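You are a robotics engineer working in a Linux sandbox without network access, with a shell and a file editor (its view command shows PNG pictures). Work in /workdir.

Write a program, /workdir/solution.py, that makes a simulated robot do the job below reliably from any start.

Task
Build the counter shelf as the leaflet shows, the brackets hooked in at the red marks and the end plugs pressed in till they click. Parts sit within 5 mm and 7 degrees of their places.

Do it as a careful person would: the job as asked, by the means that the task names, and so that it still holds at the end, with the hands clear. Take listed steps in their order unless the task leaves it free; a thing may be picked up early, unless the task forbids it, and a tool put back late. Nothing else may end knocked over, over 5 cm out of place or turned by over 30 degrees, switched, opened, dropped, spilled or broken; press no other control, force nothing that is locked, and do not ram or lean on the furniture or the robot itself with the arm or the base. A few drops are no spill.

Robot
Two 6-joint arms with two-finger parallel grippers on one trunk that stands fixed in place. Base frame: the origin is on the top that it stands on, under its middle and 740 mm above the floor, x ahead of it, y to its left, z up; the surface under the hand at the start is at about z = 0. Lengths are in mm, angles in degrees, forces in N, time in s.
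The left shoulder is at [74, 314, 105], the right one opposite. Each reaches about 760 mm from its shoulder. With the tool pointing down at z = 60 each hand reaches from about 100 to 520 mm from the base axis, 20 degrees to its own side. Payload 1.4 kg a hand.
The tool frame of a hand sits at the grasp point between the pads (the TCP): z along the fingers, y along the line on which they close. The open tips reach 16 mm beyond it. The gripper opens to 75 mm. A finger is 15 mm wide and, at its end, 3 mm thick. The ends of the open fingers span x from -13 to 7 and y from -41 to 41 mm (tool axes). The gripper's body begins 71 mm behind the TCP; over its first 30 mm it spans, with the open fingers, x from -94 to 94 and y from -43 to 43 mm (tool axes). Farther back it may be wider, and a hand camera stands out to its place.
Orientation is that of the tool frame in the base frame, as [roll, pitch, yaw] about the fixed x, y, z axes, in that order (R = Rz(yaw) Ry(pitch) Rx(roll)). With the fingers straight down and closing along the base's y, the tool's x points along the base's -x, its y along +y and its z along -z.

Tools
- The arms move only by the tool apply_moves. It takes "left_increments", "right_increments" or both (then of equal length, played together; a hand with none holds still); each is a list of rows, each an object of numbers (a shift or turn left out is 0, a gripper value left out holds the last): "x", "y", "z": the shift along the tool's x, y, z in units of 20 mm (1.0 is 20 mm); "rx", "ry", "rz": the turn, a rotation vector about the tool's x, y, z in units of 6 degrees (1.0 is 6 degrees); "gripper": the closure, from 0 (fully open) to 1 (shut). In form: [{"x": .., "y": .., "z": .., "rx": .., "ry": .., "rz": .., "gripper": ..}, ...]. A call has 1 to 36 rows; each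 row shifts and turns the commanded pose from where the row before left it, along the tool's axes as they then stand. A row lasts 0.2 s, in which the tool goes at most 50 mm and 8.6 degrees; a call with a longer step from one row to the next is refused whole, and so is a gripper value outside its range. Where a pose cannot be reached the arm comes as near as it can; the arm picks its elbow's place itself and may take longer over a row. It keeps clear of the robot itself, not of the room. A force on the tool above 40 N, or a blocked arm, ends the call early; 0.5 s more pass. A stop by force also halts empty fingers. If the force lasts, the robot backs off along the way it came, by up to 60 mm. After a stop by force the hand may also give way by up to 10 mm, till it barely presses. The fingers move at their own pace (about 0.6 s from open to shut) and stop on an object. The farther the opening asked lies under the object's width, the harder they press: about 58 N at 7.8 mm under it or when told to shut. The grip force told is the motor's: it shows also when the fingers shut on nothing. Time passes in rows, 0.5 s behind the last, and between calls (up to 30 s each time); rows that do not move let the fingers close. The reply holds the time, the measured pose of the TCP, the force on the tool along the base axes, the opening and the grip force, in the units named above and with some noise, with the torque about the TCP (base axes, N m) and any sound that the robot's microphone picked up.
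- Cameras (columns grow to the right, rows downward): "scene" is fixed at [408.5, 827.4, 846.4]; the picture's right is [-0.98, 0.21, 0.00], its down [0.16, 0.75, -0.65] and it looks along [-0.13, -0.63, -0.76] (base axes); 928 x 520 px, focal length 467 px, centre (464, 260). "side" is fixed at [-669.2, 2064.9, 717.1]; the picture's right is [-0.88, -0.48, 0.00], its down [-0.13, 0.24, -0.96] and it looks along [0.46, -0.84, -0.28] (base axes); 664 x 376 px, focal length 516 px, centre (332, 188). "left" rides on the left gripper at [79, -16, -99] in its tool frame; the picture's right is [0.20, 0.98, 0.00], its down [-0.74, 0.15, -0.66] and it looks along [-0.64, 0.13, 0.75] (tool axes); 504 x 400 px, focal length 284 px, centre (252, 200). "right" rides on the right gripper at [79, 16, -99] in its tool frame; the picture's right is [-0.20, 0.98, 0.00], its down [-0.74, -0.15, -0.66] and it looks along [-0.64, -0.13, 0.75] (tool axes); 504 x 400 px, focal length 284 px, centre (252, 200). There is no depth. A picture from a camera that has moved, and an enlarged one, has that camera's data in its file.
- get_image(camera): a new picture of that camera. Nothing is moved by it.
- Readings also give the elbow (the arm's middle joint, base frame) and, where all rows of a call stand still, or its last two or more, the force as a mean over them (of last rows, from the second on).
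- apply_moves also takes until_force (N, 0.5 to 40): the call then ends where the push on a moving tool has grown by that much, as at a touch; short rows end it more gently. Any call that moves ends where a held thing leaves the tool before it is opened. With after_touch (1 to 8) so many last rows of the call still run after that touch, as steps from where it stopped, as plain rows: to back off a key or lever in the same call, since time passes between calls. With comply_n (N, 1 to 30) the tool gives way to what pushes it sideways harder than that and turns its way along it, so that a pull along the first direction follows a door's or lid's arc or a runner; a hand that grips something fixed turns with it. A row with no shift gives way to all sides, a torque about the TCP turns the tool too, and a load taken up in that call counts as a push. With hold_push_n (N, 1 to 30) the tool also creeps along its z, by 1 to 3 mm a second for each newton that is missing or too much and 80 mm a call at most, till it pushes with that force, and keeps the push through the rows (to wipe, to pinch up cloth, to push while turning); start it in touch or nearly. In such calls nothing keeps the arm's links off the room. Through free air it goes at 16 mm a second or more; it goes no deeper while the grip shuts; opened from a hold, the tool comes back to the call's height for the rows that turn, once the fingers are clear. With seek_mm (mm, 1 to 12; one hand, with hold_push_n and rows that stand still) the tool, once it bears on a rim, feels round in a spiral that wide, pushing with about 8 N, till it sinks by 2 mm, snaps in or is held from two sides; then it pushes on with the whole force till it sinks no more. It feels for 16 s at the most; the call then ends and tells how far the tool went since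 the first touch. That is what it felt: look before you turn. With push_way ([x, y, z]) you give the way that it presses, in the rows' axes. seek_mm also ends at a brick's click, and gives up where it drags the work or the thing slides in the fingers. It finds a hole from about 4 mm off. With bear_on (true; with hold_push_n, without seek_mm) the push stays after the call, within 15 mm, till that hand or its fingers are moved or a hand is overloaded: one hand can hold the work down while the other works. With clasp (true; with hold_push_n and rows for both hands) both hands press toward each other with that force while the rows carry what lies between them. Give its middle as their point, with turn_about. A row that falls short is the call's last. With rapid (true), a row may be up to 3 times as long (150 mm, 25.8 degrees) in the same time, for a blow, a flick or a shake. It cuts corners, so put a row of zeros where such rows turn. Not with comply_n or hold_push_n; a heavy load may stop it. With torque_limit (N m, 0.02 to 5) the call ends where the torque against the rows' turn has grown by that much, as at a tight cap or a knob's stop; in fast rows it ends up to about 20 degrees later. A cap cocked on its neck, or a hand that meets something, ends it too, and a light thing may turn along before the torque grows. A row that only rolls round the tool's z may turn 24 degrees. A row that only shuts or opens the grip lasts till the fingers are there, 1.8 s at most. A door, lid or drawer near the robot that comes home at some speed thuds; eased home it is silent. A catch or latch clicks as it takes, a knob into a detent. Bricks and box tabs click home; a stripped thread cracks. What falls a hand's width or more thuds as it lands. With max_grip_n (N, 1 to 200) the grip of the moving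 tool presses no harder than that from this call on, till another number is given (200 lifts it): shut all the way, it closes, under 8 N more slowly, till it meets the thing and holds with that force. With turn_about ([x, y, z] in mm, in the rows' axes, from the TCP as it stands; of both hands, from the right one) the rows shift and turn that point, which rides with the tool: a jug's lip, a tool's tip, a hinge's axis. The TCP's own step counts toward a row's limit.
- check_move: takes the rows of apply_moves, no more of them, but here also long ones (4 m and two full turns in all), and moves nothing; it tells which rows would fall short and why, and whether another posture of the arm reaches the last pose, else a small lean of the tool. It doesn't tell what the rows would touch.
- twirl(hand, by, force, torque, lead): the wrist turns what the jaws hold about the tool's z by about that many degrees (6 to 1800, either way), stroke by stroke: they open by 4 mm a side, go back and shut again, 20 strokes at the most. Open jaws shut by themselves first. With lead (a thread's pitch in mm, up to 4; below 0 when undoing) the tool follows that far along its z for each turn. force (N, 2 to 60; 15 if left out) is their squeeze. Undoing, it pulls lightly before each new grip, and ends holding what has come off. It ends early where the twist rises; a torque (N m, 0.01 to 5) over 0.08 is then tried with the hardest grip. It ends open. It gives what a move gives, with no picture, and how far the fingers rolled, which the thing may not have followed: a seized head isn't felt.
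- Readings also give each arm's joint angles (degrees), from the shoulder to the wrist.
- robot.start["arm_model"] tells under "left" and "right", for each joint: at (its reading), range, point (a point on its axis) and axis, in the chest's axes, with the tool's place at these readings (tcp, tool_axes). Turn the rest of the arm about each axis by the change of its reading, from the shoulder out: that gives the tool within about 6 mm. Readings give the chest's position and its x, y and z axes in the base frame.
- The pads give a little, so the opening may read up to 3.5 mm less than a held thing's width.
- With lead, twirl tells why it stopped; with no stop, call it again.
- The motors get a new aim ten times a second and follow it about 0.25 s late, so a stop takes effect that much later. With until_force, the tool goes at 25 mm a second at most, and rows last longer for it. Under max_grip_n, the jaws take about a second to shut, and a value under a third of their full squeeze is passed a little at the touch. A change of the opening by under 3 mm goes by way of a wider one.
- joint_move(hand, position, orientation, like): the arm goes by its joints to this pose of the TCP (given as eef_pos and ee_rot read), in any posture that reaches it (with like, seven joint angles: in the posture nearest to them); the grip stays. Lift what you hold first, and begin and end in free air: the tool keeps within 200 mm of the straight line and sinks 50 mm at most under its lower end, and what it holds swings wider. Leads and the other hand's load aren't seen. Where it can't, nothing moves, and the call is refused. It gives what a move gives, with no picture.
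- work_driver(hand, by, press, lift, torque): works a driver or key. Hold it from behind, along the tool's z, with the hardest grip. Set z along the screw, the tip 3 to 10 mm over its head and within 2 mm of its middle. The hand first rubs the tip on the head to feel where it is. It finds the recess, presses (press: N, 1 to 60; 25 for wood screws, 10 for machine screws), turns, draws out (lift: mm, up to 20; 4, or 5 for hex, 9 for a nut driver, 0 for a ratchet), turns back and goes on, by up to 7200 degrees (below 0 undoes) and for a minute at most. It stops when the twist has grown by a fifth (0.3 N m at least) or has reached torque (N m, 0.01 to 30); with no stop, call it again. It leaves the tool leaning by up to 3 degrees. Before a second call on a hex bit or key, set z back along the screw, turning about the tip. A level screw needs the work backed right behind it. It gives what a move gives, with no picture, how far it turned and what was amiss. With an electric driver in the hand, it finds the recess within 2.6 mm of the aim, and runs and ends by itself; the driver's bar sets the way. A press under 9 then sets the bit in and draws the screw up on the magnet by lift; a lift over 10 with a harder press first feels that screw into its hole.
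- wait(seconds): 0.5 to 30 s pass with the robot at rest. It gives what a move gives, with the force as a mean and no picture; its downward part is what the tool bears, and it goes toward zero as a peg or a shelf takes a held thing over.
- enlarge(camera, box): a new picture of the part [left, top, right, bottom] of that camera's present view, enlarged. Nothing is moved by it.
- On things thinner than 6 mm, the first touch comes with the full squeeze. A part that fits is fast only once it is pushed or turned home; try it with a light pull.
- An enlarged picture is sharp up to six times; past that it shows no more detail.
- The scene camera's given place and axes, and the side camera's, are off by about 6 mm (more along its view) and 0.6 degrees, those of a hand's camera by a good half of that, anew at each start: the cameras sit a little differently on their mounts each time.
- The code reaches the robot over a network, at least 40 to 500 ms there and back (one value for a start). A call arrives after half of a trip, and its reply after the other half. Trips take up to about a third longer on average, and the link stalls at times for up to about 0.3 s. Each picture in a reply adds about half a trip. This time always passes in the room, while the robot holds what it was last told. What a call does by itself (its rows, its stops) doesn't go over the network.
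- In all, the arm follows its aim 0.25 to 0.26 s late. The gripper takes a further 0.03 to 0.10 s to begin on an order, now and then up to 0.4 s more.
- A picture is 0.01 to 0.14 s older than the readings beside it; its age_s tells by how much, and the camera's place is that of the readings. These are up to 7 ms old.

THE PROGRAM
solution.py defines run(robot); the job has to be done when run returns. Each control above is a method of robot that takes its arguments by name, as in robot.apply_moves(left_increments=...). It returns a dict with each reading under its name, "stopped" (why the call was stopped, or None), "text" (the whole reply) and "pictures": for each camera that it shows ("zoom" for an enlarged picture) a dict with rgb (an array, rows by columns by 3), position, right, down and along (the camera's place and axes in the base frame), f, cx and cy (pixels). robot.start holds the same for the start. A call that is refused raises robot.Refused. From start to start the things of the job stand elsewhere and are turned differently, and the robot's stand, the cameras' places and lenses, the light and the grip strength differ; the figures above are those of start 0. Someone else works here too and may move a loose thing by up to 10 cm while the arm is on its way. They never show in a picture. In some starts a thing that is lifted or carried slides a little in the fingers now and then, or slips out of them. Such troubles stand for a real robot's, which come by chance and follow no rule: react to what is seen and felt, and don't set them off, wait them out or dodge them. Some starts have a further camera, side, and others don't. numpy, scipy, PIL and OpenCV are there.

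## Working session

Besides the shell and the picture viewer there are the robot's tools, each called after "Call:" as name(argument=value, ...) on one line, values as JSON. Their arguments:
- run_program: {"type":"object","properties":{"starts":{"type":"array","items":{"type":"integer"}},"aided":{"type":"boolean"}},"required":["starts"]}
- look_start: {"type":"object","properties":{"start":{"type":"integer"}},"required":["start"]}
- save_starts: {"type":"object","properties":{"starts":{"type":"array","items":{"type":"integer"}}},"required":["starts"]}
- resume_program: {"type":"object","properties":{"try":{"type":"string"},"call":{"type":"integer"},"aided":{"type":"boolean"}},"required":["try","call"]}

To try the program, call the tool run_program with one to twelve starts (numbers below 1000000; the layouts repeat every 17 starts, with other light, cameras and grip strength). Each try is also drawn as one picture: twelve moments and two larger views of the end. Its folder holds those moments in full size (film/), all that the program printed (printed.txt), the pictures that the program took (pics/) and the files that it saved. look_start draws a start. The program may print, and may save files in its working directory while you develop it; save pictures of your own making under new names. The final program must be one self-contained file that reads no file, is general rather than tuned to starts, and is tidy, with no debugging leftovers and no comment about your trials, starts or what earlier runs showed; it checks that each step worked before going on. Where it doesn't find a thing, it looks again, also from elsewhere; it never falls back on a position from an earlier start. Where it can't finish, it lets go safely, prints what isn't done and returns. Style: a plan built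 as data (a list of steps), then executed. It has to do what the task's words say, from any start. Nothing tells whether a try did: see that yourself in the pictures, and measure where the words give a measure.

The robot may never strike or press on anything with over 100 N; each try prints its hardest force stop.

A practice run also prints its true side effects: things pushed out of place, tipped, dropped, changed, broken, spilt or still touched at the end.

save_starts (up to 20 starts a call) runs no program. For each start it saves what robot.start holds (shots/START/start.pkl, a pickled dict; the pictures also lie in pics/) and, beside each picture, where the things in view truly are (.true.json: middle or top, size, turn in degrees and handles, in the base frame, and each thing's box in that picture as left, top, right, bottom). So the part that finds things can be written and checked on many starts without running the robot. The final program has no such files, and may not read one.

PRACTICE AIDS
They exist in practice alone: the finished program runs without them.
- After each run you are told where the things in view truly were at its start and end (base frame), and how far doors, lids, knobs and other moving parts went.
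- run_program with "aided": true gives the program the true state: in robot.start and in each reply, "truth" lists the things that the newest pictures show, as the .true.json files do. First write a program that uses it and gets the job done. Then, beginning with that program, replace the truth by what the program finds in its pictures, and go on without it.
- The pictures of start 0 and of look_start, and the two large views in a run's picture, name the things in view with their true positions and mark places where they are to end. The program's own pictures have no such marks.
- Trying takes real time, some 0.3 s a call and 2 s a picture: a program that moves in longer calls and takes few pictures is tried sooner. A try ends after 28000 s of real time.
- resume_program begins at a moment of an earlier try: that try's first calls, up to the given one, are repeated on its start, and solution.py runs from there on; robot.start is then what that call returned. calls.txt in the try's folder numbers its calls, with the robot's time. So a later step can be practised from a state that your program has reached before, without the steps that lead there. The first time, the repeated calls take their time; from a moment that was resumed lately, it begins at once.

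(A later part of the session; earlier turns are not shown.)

```bash
cd /workdir; cat src/k_plan.py dev/h.py dev/fk2.py dev/fake.py dev/lg.sh dev/ed.py dev/off.py
```

```text
# ---------------------------------------------------------------------------
# The plan
# ---------------------------------------------------------------------------

def choose(world, step, place, built):
    """The loose part that is best brought to a place, and its journey."""
    parts = [b for b in world.find(step.kind) if b not in built.values()]
    parts = [b for b in parts if world.holder(b)] or sorted(parts, key=lambda b: norm(b.middle - place[:3, 3]))
    best = (0,)
    for part in parts:
        if best[0] < 12.4:
            merit, legs, turned = Journey(world, part, place).best()
            note(part.middle, merit, [leg.arm.name for leg in legs or []])
            best = max(best, (merit, part, legs, turned), key=lambda b: b[0])
    if best[0] <= 0:
        raise Failed(f"no way to bring a {step.kind} there")
    return best[1:]


def fit_part(world, step, built):
    """Brings a part to its place and puts it in, unless one sits there already."""
    supports = [built[name] for name in step.on]
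    place = site(step, supports)
    for part in world.find(step.kind):
        if not world.holder(part) and is_seated(part, place):
            world.belief.attach(part, bearer(supports))
            built[step.name] = part
            return
    part, legs, place = choose(world, step, place, built)
    if all(take(leg, part) for leg in legs):
        fitting = Fitting(legs[-1].arm, step, supports, place)
        fitting.run()
        built[step.name] = part
        if step.kind == "plug" and not any(fitting.press() for _ in range(3)):
            print(f"The {step.name} is in, but no click was heard.")
        for arm in (legs[-1].arm.other, legs[-1].arm):
            park(arm)


# on: the steps whose parts bear this one; offset: its place from them; spots: what to watch, from its place
Step = collections.namedtuple("Step", "name action kind on offset spots", defaults=[(), None, None])
FOOT, HOOKS, STEM = grid(0, 0, 56), grid(0, -5, -15), grid(0, 0, 5)
ENDS, PEGS = grid((-SOCKET_X, SOCKET_X), -10, 5), grid((-PEG_X, PEG_X), 0, 4)
PLAN = [
    Step("plinth", set_plinth, "plinth"),
    Step("left upright", fit_part, "upright", ["plinth"], (-SOCKET_X, SOCKET_Y, PLINTH_TOP), FOOT),
    Step("right upright", fit_part, "upright", ["plinth"], (SOCKET_X, SOCKET_Y, PLINTH_TOP), FOOT),
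    Step("lower left bracket", fit_part, "bracket", ["left upright"], (0, -10, 102), HOOKS),
    Step("lower right bracket", fit_part, "bracket", ["right upright"], (0, -10, 102), HOOKS),
    Step("lower board", fit_part, "board", ["lower left bracket", "lower right bracket"], (0, -50, 0), ENDS),
    Step("lower rail", fit_part, "rail", ["lower board"], (0, HOLE_Y, BOARD), PEGS),
    Step("upper left bracket", fit_part, "bracket", ["left upright"], (0, -10, 230), HOOKS),
    Step("upper right bracket", fit_part, "bracket", ["right upright"], (0, -10, 230), HOOKS),
    Step("upper board", fit_part, "board", ["upper left bracket", "upper right bracket"], (0, -50, 0), ENDS),
    Step("upper rail", fit_part, "rail", ["upper board"], (0, HOLE_Y, BOARD), PEGS),
    Step("left plug", fit_part, "plug", ["left upright"], (0, 0, 280), STEM),
    Step("right plug", fit_part, "plug", ["right upright"], (0, 0, 280), STEM),
]
ATTEMPTS = 10


def get_ready(world):
    """Lifts the hands clear, and finds how their cameras sit."""
    for arm in world.arms:
        world.play({arm: arm.paced([arm.q, arm.posture(shift(z=45) @ arm.hand.pose)])})
        found = world.find_fingers(arm)
        park(arm)
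        arm.realign()
        if not found:
            world.find_fingers(arm)


def recover(world, lost=(), clear=False):
    """After a mishap: frees the hands that hold nothing, or all of them, and gives the parts that must be sought."""
    lost = list(lost)
    world.call("wait", seconds=0.5)
    for arm in world.arms:
        part = arm.held
        if part and arm.empty():
            world.belief.attach(part, None)
            arm.held = None
            lost.append(part)
        elif part and clear:
            with contextlib.suppress(Failed):
                set_aside(arm)
                lost.append(part)
    lost = [part for part in set(lost) if part in world.things and not world.holder(part) and not world.is_built(part)]
    for arm in world.arms:
        with contextlib.suppress(Failed):
            if arm.shut and not arm.held:
                let_go(arm)
    for arm in world.arms * 2:
        with contextlib.suppress(Failed):
            if not arm.held:
                park(arm)
    for part in lost:
        world.remove(part)
    return lost


def do_step(world, step, built):
    """Tries a step till it is done. Gives whether it is."""
    lost = []
    for attempt in range(ATTEMPTS):
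        note("=====", step.name, attempt)
        try:
            spare = [b for b in world.find(step.kind) if b not in built.values()]
            if lost or not spare:
                Survey(world, lost).complete()
                lost = []
                for arm in world.arms:
                    park(arm)
            if any(b not in built.values() for b in world.find(step.kind)):
                step.action(world, step, built)
        except Failed as failure:
            note("FAILED", failure)
            lost = recover(world, failure.args if isinstance(failure, Lost) else (), clear=attempt % 3 == 2)
        if step.name in built:
            return True
    return False


def run(robot):
    world, built = World(robot), {}
    try:
        get_ready(world)
        all(do_step(world, step, built) for step in PLAN)
    except Failed as failure:
        print("Stopped:", failure)
    finally:
        recover(world, clear=True)
        undone = [step.name for step in PLAN if step.name not in built]
        print("Not done: " + ", ".join(undone) + "." if undone else "The shelf is built.")
# dev harness: builds prog from src, logs to log.txt, saves overlays and checkpoints
import os
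os.environ['OMP_NUM_THREADS']='1'
import sys,json,pickle,time,glob,traceback,types
prog=types.ModuleType('prog');sys.modules['prog']=prog
for _f in sorted(glob.glob('/workdir/src/[a-y]_*.py')): exec(compile(open(_f).read(),_f,'exec'),prog.__dict__)
globals().update({k:v for k,v in prog.__dict__.items() if not k.startswith('__')})
cv2.setNumThreads(1)
_l=open('/workdir/dev/lib.py').read();exec(_l[_l.index('np.set_print'):])
START=int(os.getcwd().split('start')[-1]) if 'start' in os.getcwd() else 0
LOG=open('log.txt','a',buffering=1);TXT=open('text.txt','a',buffering=1);TRU=open('truth.txt','a',buffering=1);ST=dict(calls=0,clock=0,pic=0,cpu=time.process_time())
def fmt(w):
    if isinstance(w,(float,np.floating)): return f'{w:.2f}'
    if isinstance(w,np.ndarray): return '['+' '.join(f'{v:.1f}' for v in w.ravel())+']'
    return str(w)
def note(*w): print(f"{ST['clock']:5.0f} c{ST['calls']}",*map(fmt,w),file=LOG)
prog.note=note
class Proxy:
    def __init__(s,r): s.r=r;s.start=r.start;s.Refused=r.Refused;s.last=r.start
    def __getattr__(s,n):
        def f(**k):
            ST['calls']+=1;r=getattr(s.r,n)(**k);ST['clock']=r.get('clock',ST['clock']);s.last=r
            print(ST['calls'],n,r['text'].replace('\n',' | '),file=TXT)
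            if 'out of reach' in r['text'] or (n=='check_move' and 'short' in r['text'] and not globals().get('re')): note('REACH',n,[l[:200] for l in r['text'].split('\n') if 'reach' in l or 'short' in l])
            if 'truth' in r: print(ST['calls'],json.dumps([(t['name'],t.get('centre'),t.get('yaw'),t.get('tilt')) for t in r['truth']]),file=TRU)
            if r.get('stopped'): note('STOPPED',n,r['stopped'])
            for ln in r['text'].split('\n'):
                if any(w in ln.lower() for w in('click','thud','sound','crack')): note('SOUND',ln[:150])
            return r
        return f
_fit=Belief.fit;SEEN=[]
def fit(self,view,bodies,*a,**k):
    o=_fit(self,view,bodies,*a,**k);SEEN.extend(o);return o
Belief.fit=fit
def overlay(view,outl,tag=''):
    ST['pic']+=1;im=draw(view,outl);os.makedirs('o',exist_ok=True)
    cv2.imwrite(f"o/{ST['pic']:03}r.jpg",view.rgb[:,:,::-1].astype(np.uint8),[1,96]);pickle.dump(dict(f=view.f,c=view.centre,C=view.camera.pose,b=[(o.body.name,o.body.pose) for o in outl]),open(f"o/{ST['pic']:03}.pkl",'wb'))
    cv2.putText(im,f"{ST['pic']} {view.camera.name} {tag}",(4,14),0,.5,(255,255,0),1);cv2.imwrite(f"o/{ST['pic']:03}.jpg",im[:,:,::-1],[1,90])
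_dig=World.digest
def digest(self,eye,view,wanted=(),*a,**k):
    SEEN.clear();t=time.process_time();seen=_dig(self,eye,view,wanted,*a,**k);overlay(view,SEEN)
    note(f"  pic{ST['pic']}",view.camera.name,f'{time.process_time()-t:.1f}s',' '.join(f"{'*' if o.body in wanted else ''}{o.body.name[:3]}{support([o]):.1f}" for o in SEEN),*['MISS '+b.name for b in wanted if b not in seen])
    return seen
World.digest=digest
_play=World.play;REC=[]
def play(self,aims,**k):
    try: _play(self,aims,**k)
    finally:
        for a,x in aims.items():
            REC.append((ST['calls'],a.name,a.held and a.held.name,bool(k.get('rapid')),x[-1],a.motors,a.force,a.held and a.held.local))
            note('    mv',a.name[0],len(x),'lag',a.motors-x[-1],'F',a.force)
World.play=play
NAMED={**{('S',k):v for k,v in SHAPES.items()},**{('F',k):v for k,v in FINGERS.items()},('P',0):PALM};IDS={id(v):k for k,v in NAMED.items()}
def save(name,*state):
    class P(pickle.Pickler):
        def persistent_id(s,o): return ('R',0) if isinstance(o,Proxy) else IDS.get(id(o))
    P(open(f'ck_{name}.pkl','wb')).dump((dict(ST),state));note('CHECKPOINT',name,'cpu',time.process_time()-ST['cpu'])
def restore(path,robot):
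    class U(pickle.Unpickler):
        def persistent_load(s,k): return robot if k==('R',0) else NAMED[k]
    st,state=U(open(path,'rb')).load();st.pop('cpu');ST.update(st);return state
_step=prog.do_step
def do_step(W,step,built):
    save(PLAN.index(step),W,built);return _step(W,step,built)
prog.do_step=do_step
_rec=prog.recover
def recover(W,*a,**k):
    e=sys.exc_info()[1]
    if e: note('   why',type(e).__name__,[getattr(x,'name','') for x in e.args],[f.name for f in traceback.extract_tb(e.__traceback__)][1:])
    return _rec(W,*a,**k)
prog.recover=recover
def compare(W):
    tb=truth_bodies(json.load(open(f'/workdir/shots/truth{START%17}.json')));out=[]
    for b in W.things:
        o=min([t for t in tb if t.name==b.name] or [b],key=lambda t:norm(t.middle-b.middle))
        out.append(f"{b.name[:3]}{norm(o.middle-b.middle):.0f}/{min(norm(rotvec(inv(o.pose@turn(z=a))@b.pose)) for a in (PARTS[b.name].turns if b.name in PARTS else (0,))):.0f}")
    note('COMPARE',*out)
_comp=Survey.complete
def complete(S,*a,**k):
    t=time.process_time();r=_comp(S,*a,**k);note('SURVEY rounds',S.round+1,'missing',S.missing(),'cpu',time.process_time()-t)
    if not S.lost: compare(S.world)
    return r
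Survey.complete=complete
def resume(robot,path):
    W,built=restore(path,robot)
    try: all(do_step(W,s,built) for s in PLAN if s.name not in built)
    finally: recover(W,clear=True)
def main(robot): prog.run(robot)
def run(robot):
    try: main(Proxy(robot))
    except Exception: note(traceback.format_exc())
    import resource
    pickle.dump(REC,open('rec.pkl','wb'));note('END cpu',time.process_time()-ST['cpu'],'MB',resource.getrusage(0).ru_maxrss//1024)
# offline run of the whole plan with truth instead of the survey, no vision
import sys,os,json
sys.path.insert(0,'/workdir/dev');from fake import *
Fake.wait=lambda s,**k:s.reply()
n=int(sys.argv[1]);os.makedirs(f'/tmp/start{n}',exist_ok=True);os.chdir(f'/tmp/start{n}');open('log.txt','w')
g={};exec(open('/workdir/dev/h.py').read(),g);R=Fake(n%17);P=g['prog'];np=P.np
P.World.digest=lambda s,e,v,wanted=(),**k:list(wanted);P.World.find_fingers=lambda s,a:True;P.Fitting.miss=lambda s,k:np.zeros(3);P.is_seated=(lambda f:lambda p,T:f(p,T) or P.norm(p.pose[:3,3]-T[:3,3])<15)(P.is_seated);P.Fitting.press=(lambda f:lambda s:f(s) or True)(P.Fitting.press)
def so(arm,part,grasp,f=P.shut_on): R.w=float(grasp.width);f(arm,part,grasp)
P.shut_on=so;P.View.__init__=lambda s,p,c:(P.Lens.__init__(s,p,c),setattr(s,'rgb',np.zeros((2,2,3))))[0]
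def complete(S):
    W=S.world
    if W.things:
        for b in S.lost: W.add(b.name,b.pose,(2,2))
        return
    if len(sys.argv)>2: W0,_=g['restore'](f'/workdir/runs/{sys.argv[2]}/ck_s.pkl',None);bodies=W0.things
    else: bodies=g['truth_bodies'](json.load(open(f'/workdir/shots/truth{n%17}.json')))
    for b in bodies: W.add(b.name,b.pose,(1,.3))
    c=np.mean([b.middle for b in W.things if 'tray' in b.name],0);W.furnish(c[0]+250)
    if not W.find('leaflet'): W.add('leaflet',P.level(c[0]+130,c[1],0,-90),(1,1))
P.Survey.complete=complete
g['run'](R);print('time',R.t)
import numpy as np,pickle,os,sys
sys.path.insert(0,'/workdir/dev');import kin
from scipy.spatial.transform import Rotation as Ro
class Fake:
    class Refused(Exception): pass
    def __init__(s,n):
        s.start=pickle.load(open(f'/workdir/shots/{n}/start.pkl','rb'));s.T={h:kin.reading(s.start,h) for h in kin.SIDE};s.t=0;s.gap={h:75. for h in kin.SIDE}
    def reply(s,**k):
        r=dict(s.start,stopped=None,text='',clock=s.t)
        for h,T in s.T.items():
            r[h+'_eef_pos']=T[:3,3].tolist();r[h+'_ee_rot']=Ro.from_matrix(T[:3,:3]).as_euler('xyz',degrees=True).tolist();r[h+'_joint angles']=kin.qlike(h,kin.ik(h,T));r[h+'_finger_gap']=s.gap[h]
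        r.update(k);return r
    def apply_moves(s,**k):
        n=0
        for h in s.T:
            for row in k.get(h+'_increments',[]):
                p=np.array([row.get(c,0) for c in 'xyz'])*20;v=np.array([row.get('r'+c,0) for c in 'xyz'])*6;m=3 if k.get('rapid') else 1
                assert np.linalg.norm(p)<50*m and np.linalg.norm(v)<8.6*m,(p,v)
                s.T[h]=s.T[h]@kin.pose(kin.rot(v),p)
                if 'gripper' in row: s.gap[h]=75*(1-row['gripper']) if row['gripper']<1 else s.w
            n=max(n,len(k.get(h+'_increments',[])))
        assert 0<n<=36
        s.t+=.2*n+.7;return s.reply()
    def check_move(s,**k): return dict(text='',stopped=None)
    def joint_move(s,**k): return s.reply()
    def get_image(s,camera): s.t+=.5;return s.reply()
    def enlarge(s,camera,box): s.t+=.5;return dict(pictures={'zoom':s.start['pictures'][camera]},stopped=None,text='')
if __name__=='__main__':
    n=int(sys.argv[1]);os.makedirs(f'/tmp/start{n}',exist_ok=True);os.chdir(f'/tmp/start{n}')
    g={};exec(open('/workdir/solution.py').read(),g);R=Fake(n);P=g['prog']
    P.World.digest=lambda s,e,v,wanted=(),**k:list(wanted);P.World.find_fingers=lambda s,a:True;P.Fitting.miss=lambda s,k:np.zeros(3);P.Fitting.press=(lambda f:lambda s:f(s) or True)(P.Fitting.press)
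    def so(arm,part,grasp,f=P.shut_on): R.w=float(grasp.width);f(arm,part,grasp)
    P.shut_on=so;P.View.__init__=lambda s,p,c:(P.Lens.__init__(s,p,c),setattr(s,'rgb',np.zeros((2,2,3))))[0]
    if os.path.exists('log.txt'): open('log.txt','w')
    g['run'](R);print('time',R.t)
#!/bin/bash
# lg.sh run [pattern-to-drop]
grep -v "^ *\(File\|\^\|~\)\|${2:-  pic\|  mv}" /workdir/runs/$1*/log.txt -h | cut -c1-${W:-200}
def sub(p,*pairs):
    p='/workdir/src/'+p if '/' not in p else '/workdir/'+p;s=open(p).read()
    for a,b in zip(pairs[::2],pairs[1::2]):
        assert a in s,(p,a);s=s.replace(a,b)
    open(p,'w').write(s)
def between(p,a,b,new):
    p='/workdir/src/'+p if '/' not in p else '/workdir/'+p;s=open(p).read();i=s.index(a);j=s.index(b,i) if b else len(s)
    open(p,'w').write(s[:i]+new+s[j:])
# offline: exec this, then W,built=ck('024_start7',0)
import os;os.makedirs('/tmp/off',exist_ok=True);os.chdir('/tmp/off')
exec(open('/workdir/dev/h.py').read())
sys.path.insert(0,'/workdir/dev');from fake import Fake
def ck(run,k):
    R=Fake(int(run.split('start')[1])%17);W,built=restore(f'/workdir/runs/{run}/ck_{k}.pkl',Proxy(R))
    for a in W.arms: R.T[a.name]=a.shoulder@a.command;R.gap[a.name]=a.gap
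    return W,built
def setq(a,q):
    a.linkage.angles=q-a.linkage.errors;a.linkage.displace(a.linkage.errors,0)
def hold(W,a,part,G,gap):
    part.parent=a.hand;part.local=inv(G);a.held=part;a.gap=gap;a.shut=True
    for f,s in zip(a.fingers,(-1,1)): f.local=shift(y=s*gap/2)
def blind(W):
    P=prog;R=W.robot.r
    P.World.digest=lambda s,e,v,wanted=(),**k:list(wanted);P.Fitting.miss=lambda s,k:np.zeros(3)
    def so(arm,part,grasp,f=P.shut_on): R.w=float(grasp.width);f(arm,part,grasp)
    P.shut_on=so;P.View.__init__=lambda s,p,c:(P.Lens.__init__(s,p,c),setattr(s,'rgb',np.zeros((2,2,3))))[0]
def quiet(on=False): prog.note=(lambda *a:print(*map(fmt,a))) if on else (lambda *a:None)
```

Call:
run_program(starts=[1,5,8,14,2,6])

```text
start 1: the program ran to its end; ended at 144 s after 69 calls; force stops 0; side effects: none; picture: runs/025_start1/film.png
truly, at the start (base frame, mm): shelf plinth middle [221.0, 68.0, 35.0], turned 95.0 degrees; slotted upright middle [381.0, 330.0, 28.0], turned -90.0 degrees; hook bracket middle [313.0, 383.0, 35.0], turned -90.0 degrees; hook bracket middle [576.0, 446.0, 7.0], turned -23.0 degrees; shelf board middle [381.0, 490.0, 56.0], turned 180.0 degrees; front rail middle [401.0, 433.0, 24.0], turned 0.0 degrees; slotted upright middle [381.0, -190.0, 28.0], turned -90.0 degrees; hook bracket middle [313.0, -243.0, 35.0], turned -90.0 degrees; hook bracket middle [468.0, -243.0, 35.0], turned -90.0 degrees; shelf board middle [381.0, -350.0, 56.0], turned 0.0 degrees; front rail middle [401.0, -293.0, 24.0], turned 0.0 degrees; end plug middle [384.0, 586.0, 12.0], turned -165.0 degrees; end plug middle [376.0, -422.0, 12.0], turned 41.0 degrees; shelf parts tray middle [381.0, -268.0, 21.0], turned -90.0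 degrees; shelf parts tray middle [381.0, 408.0, 21.0], turned -90.0 degrees; counter shelf leaflet middle [510.0, 72.0, 133.0], turned -89.0 degrees
truly, at the end (base frame, mm): shelf plinth middle [221.0, 68.0, 35.0], turned 95.0 degrees; slotted upright middle [381.0, 330.0, 28.0], turned -90.0 degrees; hook bracket middle [313.0, 383.0, 35.0], turned -90.0 degrees; hook bracket middle [576.0, 446.0, 7.0], turned -23.0 degrees; shelf board middle [381.0, 490.0, 56.0], turned 180.0 degrees; front rail middle [401.0, 433.0, 24.0], turned 0.0 degrees; slotted upright middle [381.0, -190.0, 28.0], turned -90.0 degrees; hook bracket middle [313.0, -243.0, 35.0], turned -90.0 degrees; hook bracket middle [468.0, -243.0, 35.0], turned -90.0 degrees; shelf board middle [381.0, -350.0, 56.0], turned 0.0 degrees; front rail middle [401.0, -293.0, 24.0], turned 0.0 degrees; end plug middle [384.0, 586.0, 12.0], turned -165.0 degrees; end plug middle [376.0, -422.0, 12.0], turned 41.0 degrees; shelf parts tray middle [381.0, 408.0, 21.0], turned -90.0 degrees; shelf parts tray middle [381.0, -268.0, 21.0], turned -90.0 degrees; teal t-shirt middle [161.0, -669.0, 44.0], its own corners (two of the hem, then the upper outer ends) [[173.0, -738.0, 1.0], [169.0, -528.0, 9.0], [222.0, -615.0, 1.0], [212.0, -654.0, 1.0]], the middle of its top edge [234.0, -599.0, 1.0], 14% lying open

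start 5: the program ran to its end; ended at 185 s after 68 calls; force stops 0; side effects: none; picture: runs/025_start5/film.png
truly, at the start (base frame, mm): shelf plinth middle [250.0, 97.0, 35.0], turned 79.0 degrees; slotted upright middle [382.0, 336.0, 28.0], turned -92.0 degrees; hook bracket middle [315.0, 391.0, 35.0], turned -92.0 degrees; hook bracket middle [581.0, 406.0, 13.0], turned -177.0 degrees; shelf board middle [387.0, 495.0, 56.0], turned 178.0 degrees; front rail middle [405.0, 438.0, 24.0], turned -2.0 degrees; slotted upright middle [381.0, -190.0, 28.0], turned -90.0 degrees; hook bracket middle [313.0, -243.0, 35.0], turned -90.0 degrees; hook bracket middle [586.0, -236.0, 7.0], turned 7.0 degrees; shelf board middle [381.0, -350.0, 56.0], turned 0.0 degrees; front rail middle [401.0, -293.0, 24.0], turned 0.0 degrees; end plug middle [250.0, 447.0, 20.0], turned -92.0 degrees; end plug middle [353.0, -413.0, 12.0], turned 166.0 degrees; shelf parts tray middle [381.0, -268.0, 21.0], turned -90.0 degrees; shelf parts tray middle [384.0, 414.0, 21.0], turned -92.0 degrees; counter shelf leaflet middle [511.0, 70.0, 133.0], turned -90.0 degrees
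truly, at the end (base frame, mm): shelf plinth middle [250.0, 97.0, 35.0], turned 79.0 degrees; slotted upright middle [382.0, 336.0, 28.0], turned -92.0 degrees; hook bracket middle [315.0, 391.0, 35.0], turned -92.0 degrees; hook bracket middle [581.0, 406.0, 13.0], turned -177.0 degrees; shelf board middle [387.0, 495.0, 56.0], turned 178.0 degrees; front rail middle [405.0, 438.0, 24.0], turned -2.0 degrees; slotted upright middle [381.0, -190.0, 28.0], turned -90.0 degrees; hook bracket middle [313.0, -243.0, 35.0], turned -90.0 degrees; hook bracket middle [586.0, -236.0, 7.0], turned 7.0 degrees; shelf board middle [381.0, -350.0, 56.0], turned 0.0 degrees; front rail middle [401.0, -293.0, 24.0], turned 0.0 degrees; end plug middle [250.0, 447.0, 20.0], turned -92.0 degrees; end plug middle [353.0, -413.0, 12.0], turned 166.0 degrees; shelf parts tray middle [384.0, 414.0, 21.0], turned -92.0 degrees; shelf parts tray middle [381.0, -268.0, 21.0], turned -90.0 degrees; teal t-shirt middle [161.0, -669.0, 44.0], its own corners (two of the hem, then the upper outer ends) [[173.0, -738.0, 1.0], [169.0, -528.0, 9.0], [222.0, -615.0, 1.0], [212.0, -654.0, 1.0]], the middle of its top edge [234.0, -599.0, 1.0], 14% lying open

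start 8: the program ran to its end; ended at 83 s after 41 calls; force stops 0; side effects: none; picture: runs/025_start8/film.png
truly, at the start (base frame, mm): shelf plinth middle [280.0, 79.0, 35.0], turned -85.0 degrees; slotted upright middle [381.0, 330.0, 28.0], turned -90.0 degrees; hook bracket middle [346.0, 461.0, 21.0], turned 89.0 degrees; hook bracket middle [468.0, 383.0, 35.0], turned -90.0 degrees; shelf board middle [381.0, 490.0, 56.0], turned -180.0 degrees; front rail middle [441.0, 586.0, 6.0], turned 18.0 degrees; slotted upright middle [385.0, -203.0, 28.0], turned -99.0 degrees; hook bracket middle [309.0, -244.0, 35.0], turned -99.0 degrees; hook bracket middle [462.0, -269.0, 35.0], turned -99.0 degrees; shelf board middle [358.0, -360.0, 56.0], turned -9.0 degrees; front rail middle [387.0, -308.0, 24.0], turned -9.0 degrees; end plug middle [203.0, 539.0, 12.0], turned -135.0 degrees; end plug middle [264.0, -387.0, 14.0], turned 66.0 degrees; shelf parts tray middle [372.0, -280.0, 21.0], turned -99.0 degrees; shelf parts tray middle [381.0, 408.0, 21.0], turned -90.0 degrees; counter shelf leaflet middle [511.0, 70.0, 133.0], turned -90.0 degrees
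truly, at the end (base frame, mm): shelf plinth middle [280.0, 79.0, 35.0], turned -85.0 degrees; slotted upright middle [381.0, 330.0, 28.0], turned -90.0 degrees; hook bracket middle [346.0, 461.0, 21.0], turned 89.0 degrees; hook bracket middle [468.0, 383.0, 35.0], turned -90.0 degrees; shelf board middle [381.0, 490.0, 56.0], turned -180.0 degrees; front rail middle [441.0, 586.0, 6.0], turned 18.0 degrees; slotted upright middle [385.0, -203.0, 28.0], turned -99.0 degrees; hook bracket middle [309.0, -244.0, 35.0], turned -99.0 degrees; hook bracket middle [462.0, -269.0, 35.0], turned -99.0 degrees; shelf board middle [358.0, -360.0, 56.0], turned -9.0 degrees; front rail middle [387.0, -308.0, 24.0], turned -9.0 degrees; end plug middle [203.0, 539.0, 12.0], turned -135.0 degrees; end plug middle [264.0, -387.0, 14.0], turned 66.0 degrees; shelf parts tray middle [381.0, 408.0, 21.0], turned -90.0 degrees; shelf parts tray middle [372.0, -280.0, 21.0], turned -99.0 degrees; teal t-shirt middle [161.0, -669.0, 44.0], its own corners (two of the hem, then the upper outer ends) [[173.0, -738.0, 1.0], [169.0, -528.0, 9.0], [222.0, -615.0, 1.0], [212.0, -654.0, 1.0]], the middle of its top edge [234.0, -599.0, 1.0], 14% lying open

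start 14: the program ran to its end; ended at 109 s after 47 calls; force stops 0; side effects: none; picture: runs/025_start14/film.png
truly, at the start (base frame, mm): shelf plinth middle [220.0, 30.0, 35.0], turned -74.0 degrees; slotted upright middle [383.0, 293.0, 28.0], turned -90.0 degrees; hook bracket middle [315.0, 346.0, 35.0], turned -90.0 degrees; hook bracket middle [470.0, 346.0, 35.0], turned -90.0 degrees; shelf board middle [382.0, 453.0, 56.0], turned -180.0 degrees; front rail middle [403.0, 396.0, 24.0], turned 0.0 degrees; slotted upright middle [381.0, -240.0, 28.0], turned -90.0 degrees; hook bracket middle [313.0, -293.0, 35.0], turned -90.0 degrees; hook bracket middle [468.0, -279.0, 36.0], turned 84.0 degrees; shelf board middle [381.0, -400.0, 56.0], turned 0.0 degrees; front rail middle [401.0, -343.0, 24.0], turned 0.0 degrees; end plug middle [170.0, 444.0, 12.0], turned -86.0 degrees; shelf parts tray middle [381.0, -318.0, 21.0], turned -90.0 degrees; shelf parts tray middle [383.0, 371.0, 21.0], turned -90.0 degrees; counter shelf leaflet middle [511.0, 20.0, 133.0], turned -90.0 degrees
truly, at the end (base frame, mm): shelf plinth middle [220.0, 30.0, 35.0], turned -74.0 degrees; slotted upright middle [383.0, 293.0, 28.0], turned -90.0 degrees; hook bracket middle [315.0, 346.0, 35.0], turned -90.0 degrees; hook bracket middle [470.0, 346.0, 35.0], turned -90.0 degrees; shelf board middle [382.0, 453.0, 56.0], turned -180.0 degrees; front rail middle [403.0, 396.0, 24.0], turned 0.0 degrees; slotted upright middle [381.0, -240.0, 28.0], turned -90.0 degrees; hook bracket middle [313.0, -293.0, 35.0], turned -90.0 degrees; hook bracket middle [468.0, -279.0, 36.0], turned 84.0 degrees; shelf board middle [381.0, -400.0, 56.0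], turned 0.0 degrees; front rail middle [401.0, -343.0, 24.0], turned 0.0 degrees; end plug middle [170.0, 444.0, 12.0], turned -86.0 degrees; end plug middle [289.0, -448.0, 12.0], turned 20.0 degrees; shelf parts tray middle [383.0, 371.0, 21.0], turned -90.0 degrees; shelf parts tray middle [381.0, -318.0, 21.0], turned -90.0 degrees

start 2: the program ran to its end; ended at 164 s after 68 calls; force stops 0; side effects: none; picture: runs/025_start2/film.png
truly, at the start (base frame, mm): shelf plinth middle [241.0, 71.0, 35.0], turned -70.0 degrees; slotted upright middle [381.0, 330.0, 28.0], turned -90.0 degrees; hook bracket middle [313.0, 383.0, 35.0], turned -90.0 degrees; hook bracket middle [468.0, 383.0, 35.0], turned -90.0 degrees; shelf board middle [381.0, 490.0, 56.0], turned -180.0 degrees; front rail middle [401.0, 433.0, 24.0], turned 0.0 degrees; slotted upright middle [381.0, -190.0, 28.0], turned -90.0 degrees; hook bracket middle [303.0, -238.0, 33.0], turned 74.0 degrees; hook bracket middle [484.0, -243.0, 21.0], turned 90.0 degrees; shelf board middle [381.0, -350.0, 56.0], turned 0.0 degrees; front rail middle [401.0, -293.0, 24.0], turned 0.0 degrees; end plug middle [297.0, 581.0, 12.0], turned 74.0 degrees; end plug middle [104.0, -189.0, 12.0], turned -43.0 degrees; shelf parts tray middle [381.0, -268.0, 21.0], turned -90.0 degrees; shelf parts tray middle [381.0, 408.0, 21.0], turned -90.0 degrees; counter shelf leaflet middle [511.0, 70.0, 133.0], turned -90.0 degrees
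truly, at the end (base frame, mm): shelf plinth middle [241.0, 71.0, 35.0], turned -70.0 degrees; slotted upright middle [381.0, 330.0, 28.0], turned -90.0 degrees; hook bracket middle [313.0, 383.0, 35.0], turned -90.0 degrees; hook bracket middle [468.0, 383.0, 35.0], turned -90.0 degrees; shelf board middle [381.0, 490.0, 56.0], turned -180.0 degrees; front rail middle [401.0, 433.0, 24.0], turned 0.0 degrees; slotted upright middle [381.0, -190.0, 28.0], turned -90.0 degrees; hook bracket middle [303.0, -238.0, 33.0], turned 74.0 degrees; hook bracket middle [484.0, -243.0, 21.0], turned 90.0 degrees; shelf board middle [381.0, -350.0, 56.0], turned 0.0 degrees; front rail middle [401.0, -293.0, 24.0], turned 0.0 degrees; end plug middle [297.0, 581.0, 12.0], turned 74.0 degrees; shelf parts tray middle [381.0, 408.0, 21.0], turned -90.0 degrees; shelf parts tray middle [381.0, -268.0, 21.0], turned -90.0 degrees; teal t-shirt middle [161.0, -669.0, 44.0], its own corners (two of the hem, then the upper outer ends) [[173.0, -738.0, 1.0], [169.0, -528.0, 9.0], [222.0, -615.0, 1.0], [212.0, -654.0, 1.0]], the middle of its top edge [234.0, -599.0, 1.0], 14% lying open

start 6: the program ran to its end; ended at 178 s after 65 calls; force stops 0; side effects: none; picture: runs/025_start6/film.png
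truly, at the start (base frame, mm): shelf plinth middle [273.0, 39.0, 35.0], turned 102.0 degrees; slotted upright middle [381.0, 330.0, 28.0], turned -90.0 degrees; hook bracket middle [313.0, 383.0, 35.0], turned -90.0 degrees; hook bracket middle [603.0, 403.0, 7.0], turned 4.0 degrees; shelf board middle [381.0, 490.0, 56.0], turned 180.0 degrees; front rail middle [401.0, 433.0, 24.0], turned 0.0 degrees; slotted upright middle [381.0, -190.0, 28.0], turned -90.0 degrees; hook bracket middle [313.0, -243.0, 35.0], turned -90.0 degrees; hook bracket middle [468.0, -243.0, 35.0], turned -90.0 degrees; shelf board middle [381.0, -350.0, 56.0], turned 0.0 degrees; front rail middle [467.0, -417.0, 6.0], turned -173.0 degrees; end plug middle [322.0, 540.0, 12.0], turned 69.0 degrees; end plug middle [264.0, -310.0, 20.0], turned 142.0 degrees; shelf parts tray middle [381.0, -268.0, 21.0], turned -90.0 degrees; shelf parts tray middle [381.0, 408.0, 21.0], turned -90.0 degrees; counter shelf leaflet middle [508.0, 73.0, 133.0], turned -90.0 degrees
truly, at the end (base frame, mm): shelf plinth middle [273.0, 39.0, 35.0], turned 102.0 degrees; slotted upright middle [381.0, 330.0, 28.0], turned -90.0 degrees; hook bracket middle [313.0, 383.0, 35.0], turned -90.0 degrees; hook bracket middle [603.0, 403.0, 7.0], turned 4.0 degrees; shelf board middle [381.0, 490.0, 56.0], turned 180.0 degrees; front rail middle [401.0, 433.0, 24.0], turned 0.0 degrees; slotted upright middle [381.0, -190.0, 28.0], turned -90.0 degrees; hook bracket middle [313.0, -243.0, 35.0], turned -90.0 degrees; hook bracket middle [468.0, -243.0, 35.0], turned -90.0 degrees; shelf board middle [381.0, -350.0, 56.0], turned 0.0 degrees; front rail middle [467.0, -417.0, 6.0], turned -173.0 degrees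; end plug middle [322.0, 540.0, 12.0], turned 69.0 degrees; end plug middle [264.0, -310.0, 20.0], turned 142.0 degrees; shelf parts tray middle [381.0, 408.0, 21.0], turned -90.0 degrees; shelf parts tray middle [381.0, -268.0, 21.0], turned -90.0 degrees; teal t-shirt middle [161.0, -669.0, 44.0], its own corners (two of the hem, then the upper outer ends) [[173.0, -738.0, 1.0], [169.0, -528.0, 9.0], [222.0, -615.0, 1.0], [212.0, -654.0, 1.0]], the middle of its top edge [234.0, -599.0, 1.0], 14% lying open
```

```bash
cd /workdir; for r in runs/025*; do echo == $r; grep -h "SURVEY\|COMPARE\|END\|Trace\|Error\|weeded" $r/log.txt | cut -c1-220; done
```

```text
== runs/025_start1
  128 c65 SURVEY rounds 10 missing ['plug'] cpu 66.77
  128 c65 COMPARE lef2/0 upr2/1 boa4/1 rig4/0 upr3/0 boa3/0 lea4/1 pli3/1 rai3/1 bra3/1 bra2/1 bra4/1 rai2/0 bra2/66 plu2/2
  144 c69 END cpu 67.76 MB 694
== runs/025_start14
   91 c43 SURVEY rounds 6 missing [] cpu 37.14
   91 c43 COMPARE rig3/0 upr3/1 boa2/1 lef5/0 upr4/2 boa4/0 lea9/0 pli2/0 rai6/1 bra2/1 bra5/1 bra6/1 rai4/1 bra3/3 plu3/5 plu901/75
  109 c47 END cpu 38.23 MB 652
== runs/025_start2
  146 c64 SURVEY rounds 10 missing ['plug'] cpu 66.99
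  146 c64 COMPARE lef6/0 upr8/2 boa6/1 rig10/0 upr10/1 boa10/0 lea9/0 pli8/0 rai10/13 bra11/2 bra11/1 rai5/2 bra7/1 bra7/1 plu3/59
  163 c68 END cpu 68.02 MB 668
== runs/025_start5
  168 c66 SURVEY rounds 10 missing ['plug'] cpu 91.93
  168 c66 COMPARE lef7/0 upr8/0 boa7/0 rig1/0 upr6/0 boa4/1 lea7/1 pli6/1 rai7/0 rai2/2 bra7/0 plu7/1 bra3/0 bra6/66 bra8/0
  185 c68 END cpu 92.86 MB 692
== runs/025_start6
  160 c61 SURVEY rounds 10 missing ['bracket'] cpu 94.36
  160 c61 COMPARE lef5/1 upr5/1 boa5/0 rig5/0 upr7/1 boa5/0 lea10/0 pli7/0 rai6/5 bra7/0 bra7/1 rai5/2 bra5/1 plu5/1 plu10/4
  177 c65 END cpu 95.44 MB 688
== runs/025_start8
   68 c37 weeded leaflet [486.4 38.4 132.4] 0.12 5
   68 c37 SURVEY rounds 5 missing [] cpu 28.09
   68 c37 COMPARE lef4/0 upr4/2 boa5/0 rig2/1 upr2/1 boa1/0 pli3/0 rai1/1 bra4/0 bra4/0 bra2/0 bra1/0 plu5/2 rai43/3 plu3/11
   83 c41 END cpu 29.10 MB 627
```

```bash
cd /workdir; W=170 dev/lg.sh 025_start1/../025_start1 "  mv" 2>/dev/null | head -5; grep -v "  mv" runs/025_start1/log.txt | cut -c1-150 | grep -v "try plug.* 0\.[0-3][0-9] [0-9] [0-9]*$" | head -90; ls runs/025_start1 runs/025_start1/pics | head -30
```

```text
   24 c17   pic1 scene 0.0s 
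   24 c17 tray left tray [384.0 401.4 20.5] -90.54 0.18 [0.6 1.0 1.0 0.9 1.0 1.0 0.7 1.0 1.0]
   24 c17 tray right tray [407.3 -37.3 20.5] -61.21 0.01 [0.1 0.0 1.0 0.0 0.0 0.0 0.0 0.0 0.0]
   24 c17 tray right tray [211.2 -122.2 20.5] -63.68 0.00 [0.0 0.0 1.0 0.0 0.0 0.0 0.0 0.0 0.0]
   33 c20   pic2 right 0.3s lef0.5 upr0.6
   24 c17   pic1 scene 0.0s 
   24 c17 tray left tray [384.0 401.4 20.5] -90.54 0.18 [0.6 1.0 1.0 0.9 1.0 1.0 0.7 1.0 1.0]
   24 c17 tray right tray [407.3 -37.3 20.5] -61.21 0.01 [0.1 0.0 1.0 0.0 0.0 0.0 0.0 0.0 0.0]
   24 c17 tray right tray [211.2 -122.2 20.5] -63.68 0.00 [0.0 0.0 1.0 0.0 0.0 0.0 0.0 0.0 0.0]
   33 c20   pic2 right 0.3s lef0.5 upr0.6
   33 c20 tray right tray [379.1 -269.1 20.5] -89.92 0.16 [0.6 1.0 1.0 0.8 1.0 1.0 1.0 1.0 1.0]
   33 c20 leaflet [508.4 72.6 132.5] -89.77
   33 c21   pic3 scene 0.4s rig0.6 upr0.7 boa0.9
   38 c24   pic4 right 0.3s lef0.8 rig0.6 upr0.8 boa0.8
   38 c25   pic5 scene 0.1s lef0.6 upr0.8 boa0.7
   50 c29   pic6 right 0.3s rig0.5 upr0.7 boa0.9
   50 c29 try plinth [219.9 66.8 34.2] [0.0 0.0 1.0] 94.71 0.34 0.81 4 4
   50 c29 pegs [0.5 -0.5]
   50 c29 try rail [399.1 -295.8 24.8] [-0.0 -0.0 1.0] -0.52 0.40 0.84 4 4
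   50 c29 pegs [0.7 -0.5]
   50 c29 try rail [399.1 432.3 27.8] [-0.0 -0.0 1.0] -0.45 0.25 0.79 1 2
   50 c29 pegs [0.5 -0.5]
   50 c29 try rail [428.9 469.9 21.1] [-0.0 -0.0 1.0] -179.53 0.17 0.35 1 2
   50 c29 try bracket [311.1 -245.8 34.8] [0.0 -0.0 1.0] -90.25 0.47 0.74 4 4
   50 c29 try bracket [313.4 381.5 35.3] [0.0 -0.0 1.0] -90.35 0.41 0.72 2 2
   50 c29 try bracket [466.2 -246.0 34.8] [-0.0 -0.0 1.0] -90.25 0.41 0.78 4 4
   50 c29 try bracket [563.2 445.5 25.1] [-0.2 0.0 1.0] -17.43 0.30 0.51 1 1
   50 c29 try bracket [393.5 509.4 42.4] [-0.1 0.0 1.0] 91.13 0.22 0.33 0 1
   50 c29 try bracket [365.8 509.3 33.3] [0.0 0.0 1.0] 89.20 0.21 0.30 0 1
   50 c29 try plug [386.0 584.9 11.8] [-0.0 0.0 1.0] -164.91 0.29 0.94 1 1
   50 c29 try plug [220.9 505.1 21.1] [-0.2 0.0 1.0] 90.68 0.25 0.49 1 1
   50 c30   pic7 scene 0.2s lef0.6 upr0.8 boa0.7 pli0.8 bra0.7
   66 c33   pic8 left 0.3s lef0.6 upr0.6 boa0.8 bra0.9
   66 c34   pic9 left 0.1s lef0.6 upr1.0 boa1.0 bra0.7
   66 c35   pic10 left 0.1s lef0.5 boa0.9
   66 c35 pegs [-0.5 0.5]
   66 c35 try rail [402.7 431.0 22.7] [0.0 0.0 1.0] -0.24 0.48 0.91 3 3
   66 c35 try bracket [577.2 443.8 5.9] [-1.0 -0.0 0.0] -61.04 0.49 0.81 2 2
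   66 c35 try plug [386.4 584.8 10.6] [-0.0 0.0 1.0] -164.72 0.34 0.90 2 2
   66 c35 try plug [473.2 298.7 19.1] [-0.0 -0.9 0.4] -179.91 0.32 0.56 1 1
   66 c35 try plug [220.0 505.9 23.4] [0.1 -0.1 1.0] -91.32 0.31 0.49 1 1
   66 c35 try plug [549.5 495.2 20.9] [0.0 0.1 -1.0] 71.72 0.22 0.47 1 1
   66 c36   pic11 scene 0.2s rig0.7 upr0.8 boa0.8 pli0.8 rai0.9 bra0.7 bra0.8
   80 c39   pic12 left 0.6s lef0.6 upr0.8 boa0.9 pli0.9 bra0.5 rai0.9 bra0.6
   80 c40   pic13 left 0.1s lef0.6 upr0.8 rai0.8
   80 c40 try plug [220.0 507.1 23.3] [-0.0 0.0 1.0] 89.79 0.27 0.50 1 1
   80 c40 try plug [538.1 502.0 19.8] [0.1 0.9 0.4] -97.24 0.20 0.45 0 1
   80 c40 try plug [356.5 506.2 21.5] [0.1 -0.1 1.0] 1.24 0.18 0.47 1 1
   80 c41   pic14 scene 0.3s lef0.7 upr0.8 boa0.7 pli0.7 bra0.8 rai0.9 bra0.8 plu0.9
   89 c44   pic15 left 0.2s lef0.9 boa1.0
   89 c45   pic16 left 0.1s lef0.9 boa1.0
   89 c45 try plug [335.5 506.6 23.1] [-0.0 0.2 1.0] -179.25 0.22 0.46 1 1
   89 c46   pic17 scene 0.2s lef0.7 upr0.8 boa0.7 pli0.8 bra0.7 rai0.9 bra0.8 plu0.9
   98 c49   pic18 left 0.4s lef0.5 upr0.8 boa0.9 bra0.6 rai0.9 plu0.9
   98 c50   pic19 left 0.1s lef0.9 boa0.9 rai1.0 plu0.9
   98 c50 try plug [221.1 501.6 20.7] [-0.1 -0.0 1.0] 88.86 0.26 0.43 2 3
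   98 c50 try plug [554.2 496.8 27.1] [-0.1 0.1 1.0] 76.17 0.25 0.51 1 2
   98 c50 try plug [524.1 502.8 22.3] [-0.0 0.1 1.0] -178.03 0.18 0.57 1 1
   98 c51   pic20 scene 0.3s lef0.6 upr0.8 boa0.7 pli0.9 bra0.6 rai0.9 bra0.7 plu0.9
  108 c54   pic21 left 0.3s lef0.8 upr0.7 boa0.9 bra0.6 rai0.7
  108 c55   pic22 left 0.1s lef0.6 boa0.9 rai0.6
  108 c55 try plug [556.0 495.5 23.5] [0.1 0.1 1.0] -108.93 0.24 0.44 1 2
  108 c55 try plug [495.6 380.1 20.6] [-0.1 -0.0 1.0] -179.08 0.16 0.44 2 3
  108 c56   pic23 scene 0.3s lef0.6 upr0.8 boa0.6 pli0.9 bra1.0 rai0.9 bra0.8 plu0.9
  118 c59   pic24 left 0.6s lef0.6 upr0.8 boa0.7 bra0.5 rai0.9 bra0.7 plu0.9
  118 c60   pic25 left 0.1s lef0.8 boa0.9 rai1.0 bra0.8
  118 c60 try plug [539.4 504.9 16.9] [-0.0 0.9 0.5] -87.23 0.25 0.54 2 2
  118 c60 try plug [221.1 500.3 16.8] [-0.1 0.1 1.0] 89.45 0.23 0.53 2 3
  118 c60 try plug [227.3 308.2 16.3] [0.0 -0.8 0.5] 0.29 0.17 0.45 3 5
  118 c61   pic26 scene 0.5s rig0.7 upr0.8 pli1.0 rai0.9 bra0.8 bra0.7 boa0.9
  128 c64   pic27 left 0.2s lef0.6 upr0.8 boa0.7 bra0.6 rai0.9 bra0.7 plu0.9
  128 c65   pic28 left 0.1s lef0.8 boa0.8 rai0.9 bra0.8
  128 c65 try plug [534.5 501.8 19.6] [-0.2 -0.2 1.0] 178.09 0.22 0.48 2 3
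  128 c65 try plug [227.8 504.2 19.4] [0.1 -0.2 1.0] -179.48 0.20 0.54 3 4
  128 c65 SURVEY rounds 10 missing ['plug'] cpu 66.77
  128 c65 COMPARE lef2/0 upr2/1 boa4/1 rig4/0 upr3/0 boa3/0 lea4/1 pli3/1 rai3/1 bra3/1 bra2/1 bra4/1 rai2/0 bra2/66 plu2/2
  144 c69 CHECKPOINT s cpu 67.76
  144 c69 END cpu 67.76 MB 694
runs/025_start1:
calls.txt
ck_s.pkl
film
film.png
log.txt
o
pics
printed.txt
rec.pkl
solution.py
text.txt
truth.txt

runs/025_start1/pics:
000_left.json
000_left.png
000_right.json
000_right.png
000_scene.json
000_scene.png
000_side.json
000_side.png
003_zoom.json
003_zoom.png
013_zoom.json
013_zoom.png
020_zoom.json
020_zoom.png
025_right.json
```

```bash
cd /workdir; cat dev/mont.py; python3 - <<'E'
import cv2,glob
for f in sorted(glob.glob('runs/025_start1/o/0??.jpg'))[:12]: print(f,cv2.imread(f).shape)
E
python3 dev/mont.py 3 0 0.9 runs/025_start1/o/00{2,4,6,8}.jpg runs/025_start1/o/0{12,15}.jpg
```

```text
import sys
from PIL import Image, ImageDraw
def mont(out,files,cols=3,rot=0,scale=1.0):
    ims=[Image.open(f).convert('RGB').rotate(rot,expand=True) for f in files]
    ims=[i.resize((int(i.width*scale),int(i.height*scale)),Image.LANCZOS) for i in ims]
    w=max(i.width for i in ims);h=max(i.height for i in ims)
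    M=Image.new('RGB',(w*min(cols,len(ims)),h*((len(ims)+cols-1)//cols)))
    for k,(i,f) in enumerate(zip(ims,files)):
        ImageDraw.Draw(i).text((2,2),f.split('/')[-1],fill=(255,255,0))
        M.paste(i,((k%cols)*w,(k//cols)*h))
    M.save(out)
if __name__=='__main__':
    mont('/workdir/v/m.png',sys.argv[4:],int(sys.argv[1]),int(sys.argv[2]),float(sys.argv[3]))
runs/025_start1/o/001.jpg (520, 928, 3)
runs/025_start1/o/002.jpg (400, 504, 3)
runs/025_start1/o/003.jpg (520, 928, 3)
runs/025_start1/o/004.jpg (400, 504, 3)
runs/025_start1/o/005.jpg (520, 928, 3)
runs/025_start1/o/006.jpg (400, 504, 3)
runs/025_start1/o/007.jpg (520, 928, 3)
runs/025_start1/o/008.jpg (400, 504, 3)
runs/025_start1/o/009.jpg (400, 504, 3)
runs/025_start1/o/010.jpg (400, 504, 3)
runs/025_start1/o/011.jpg (520, 928, 3)
runs/025_start1/o/012.jpg (400, 504, 3)
```

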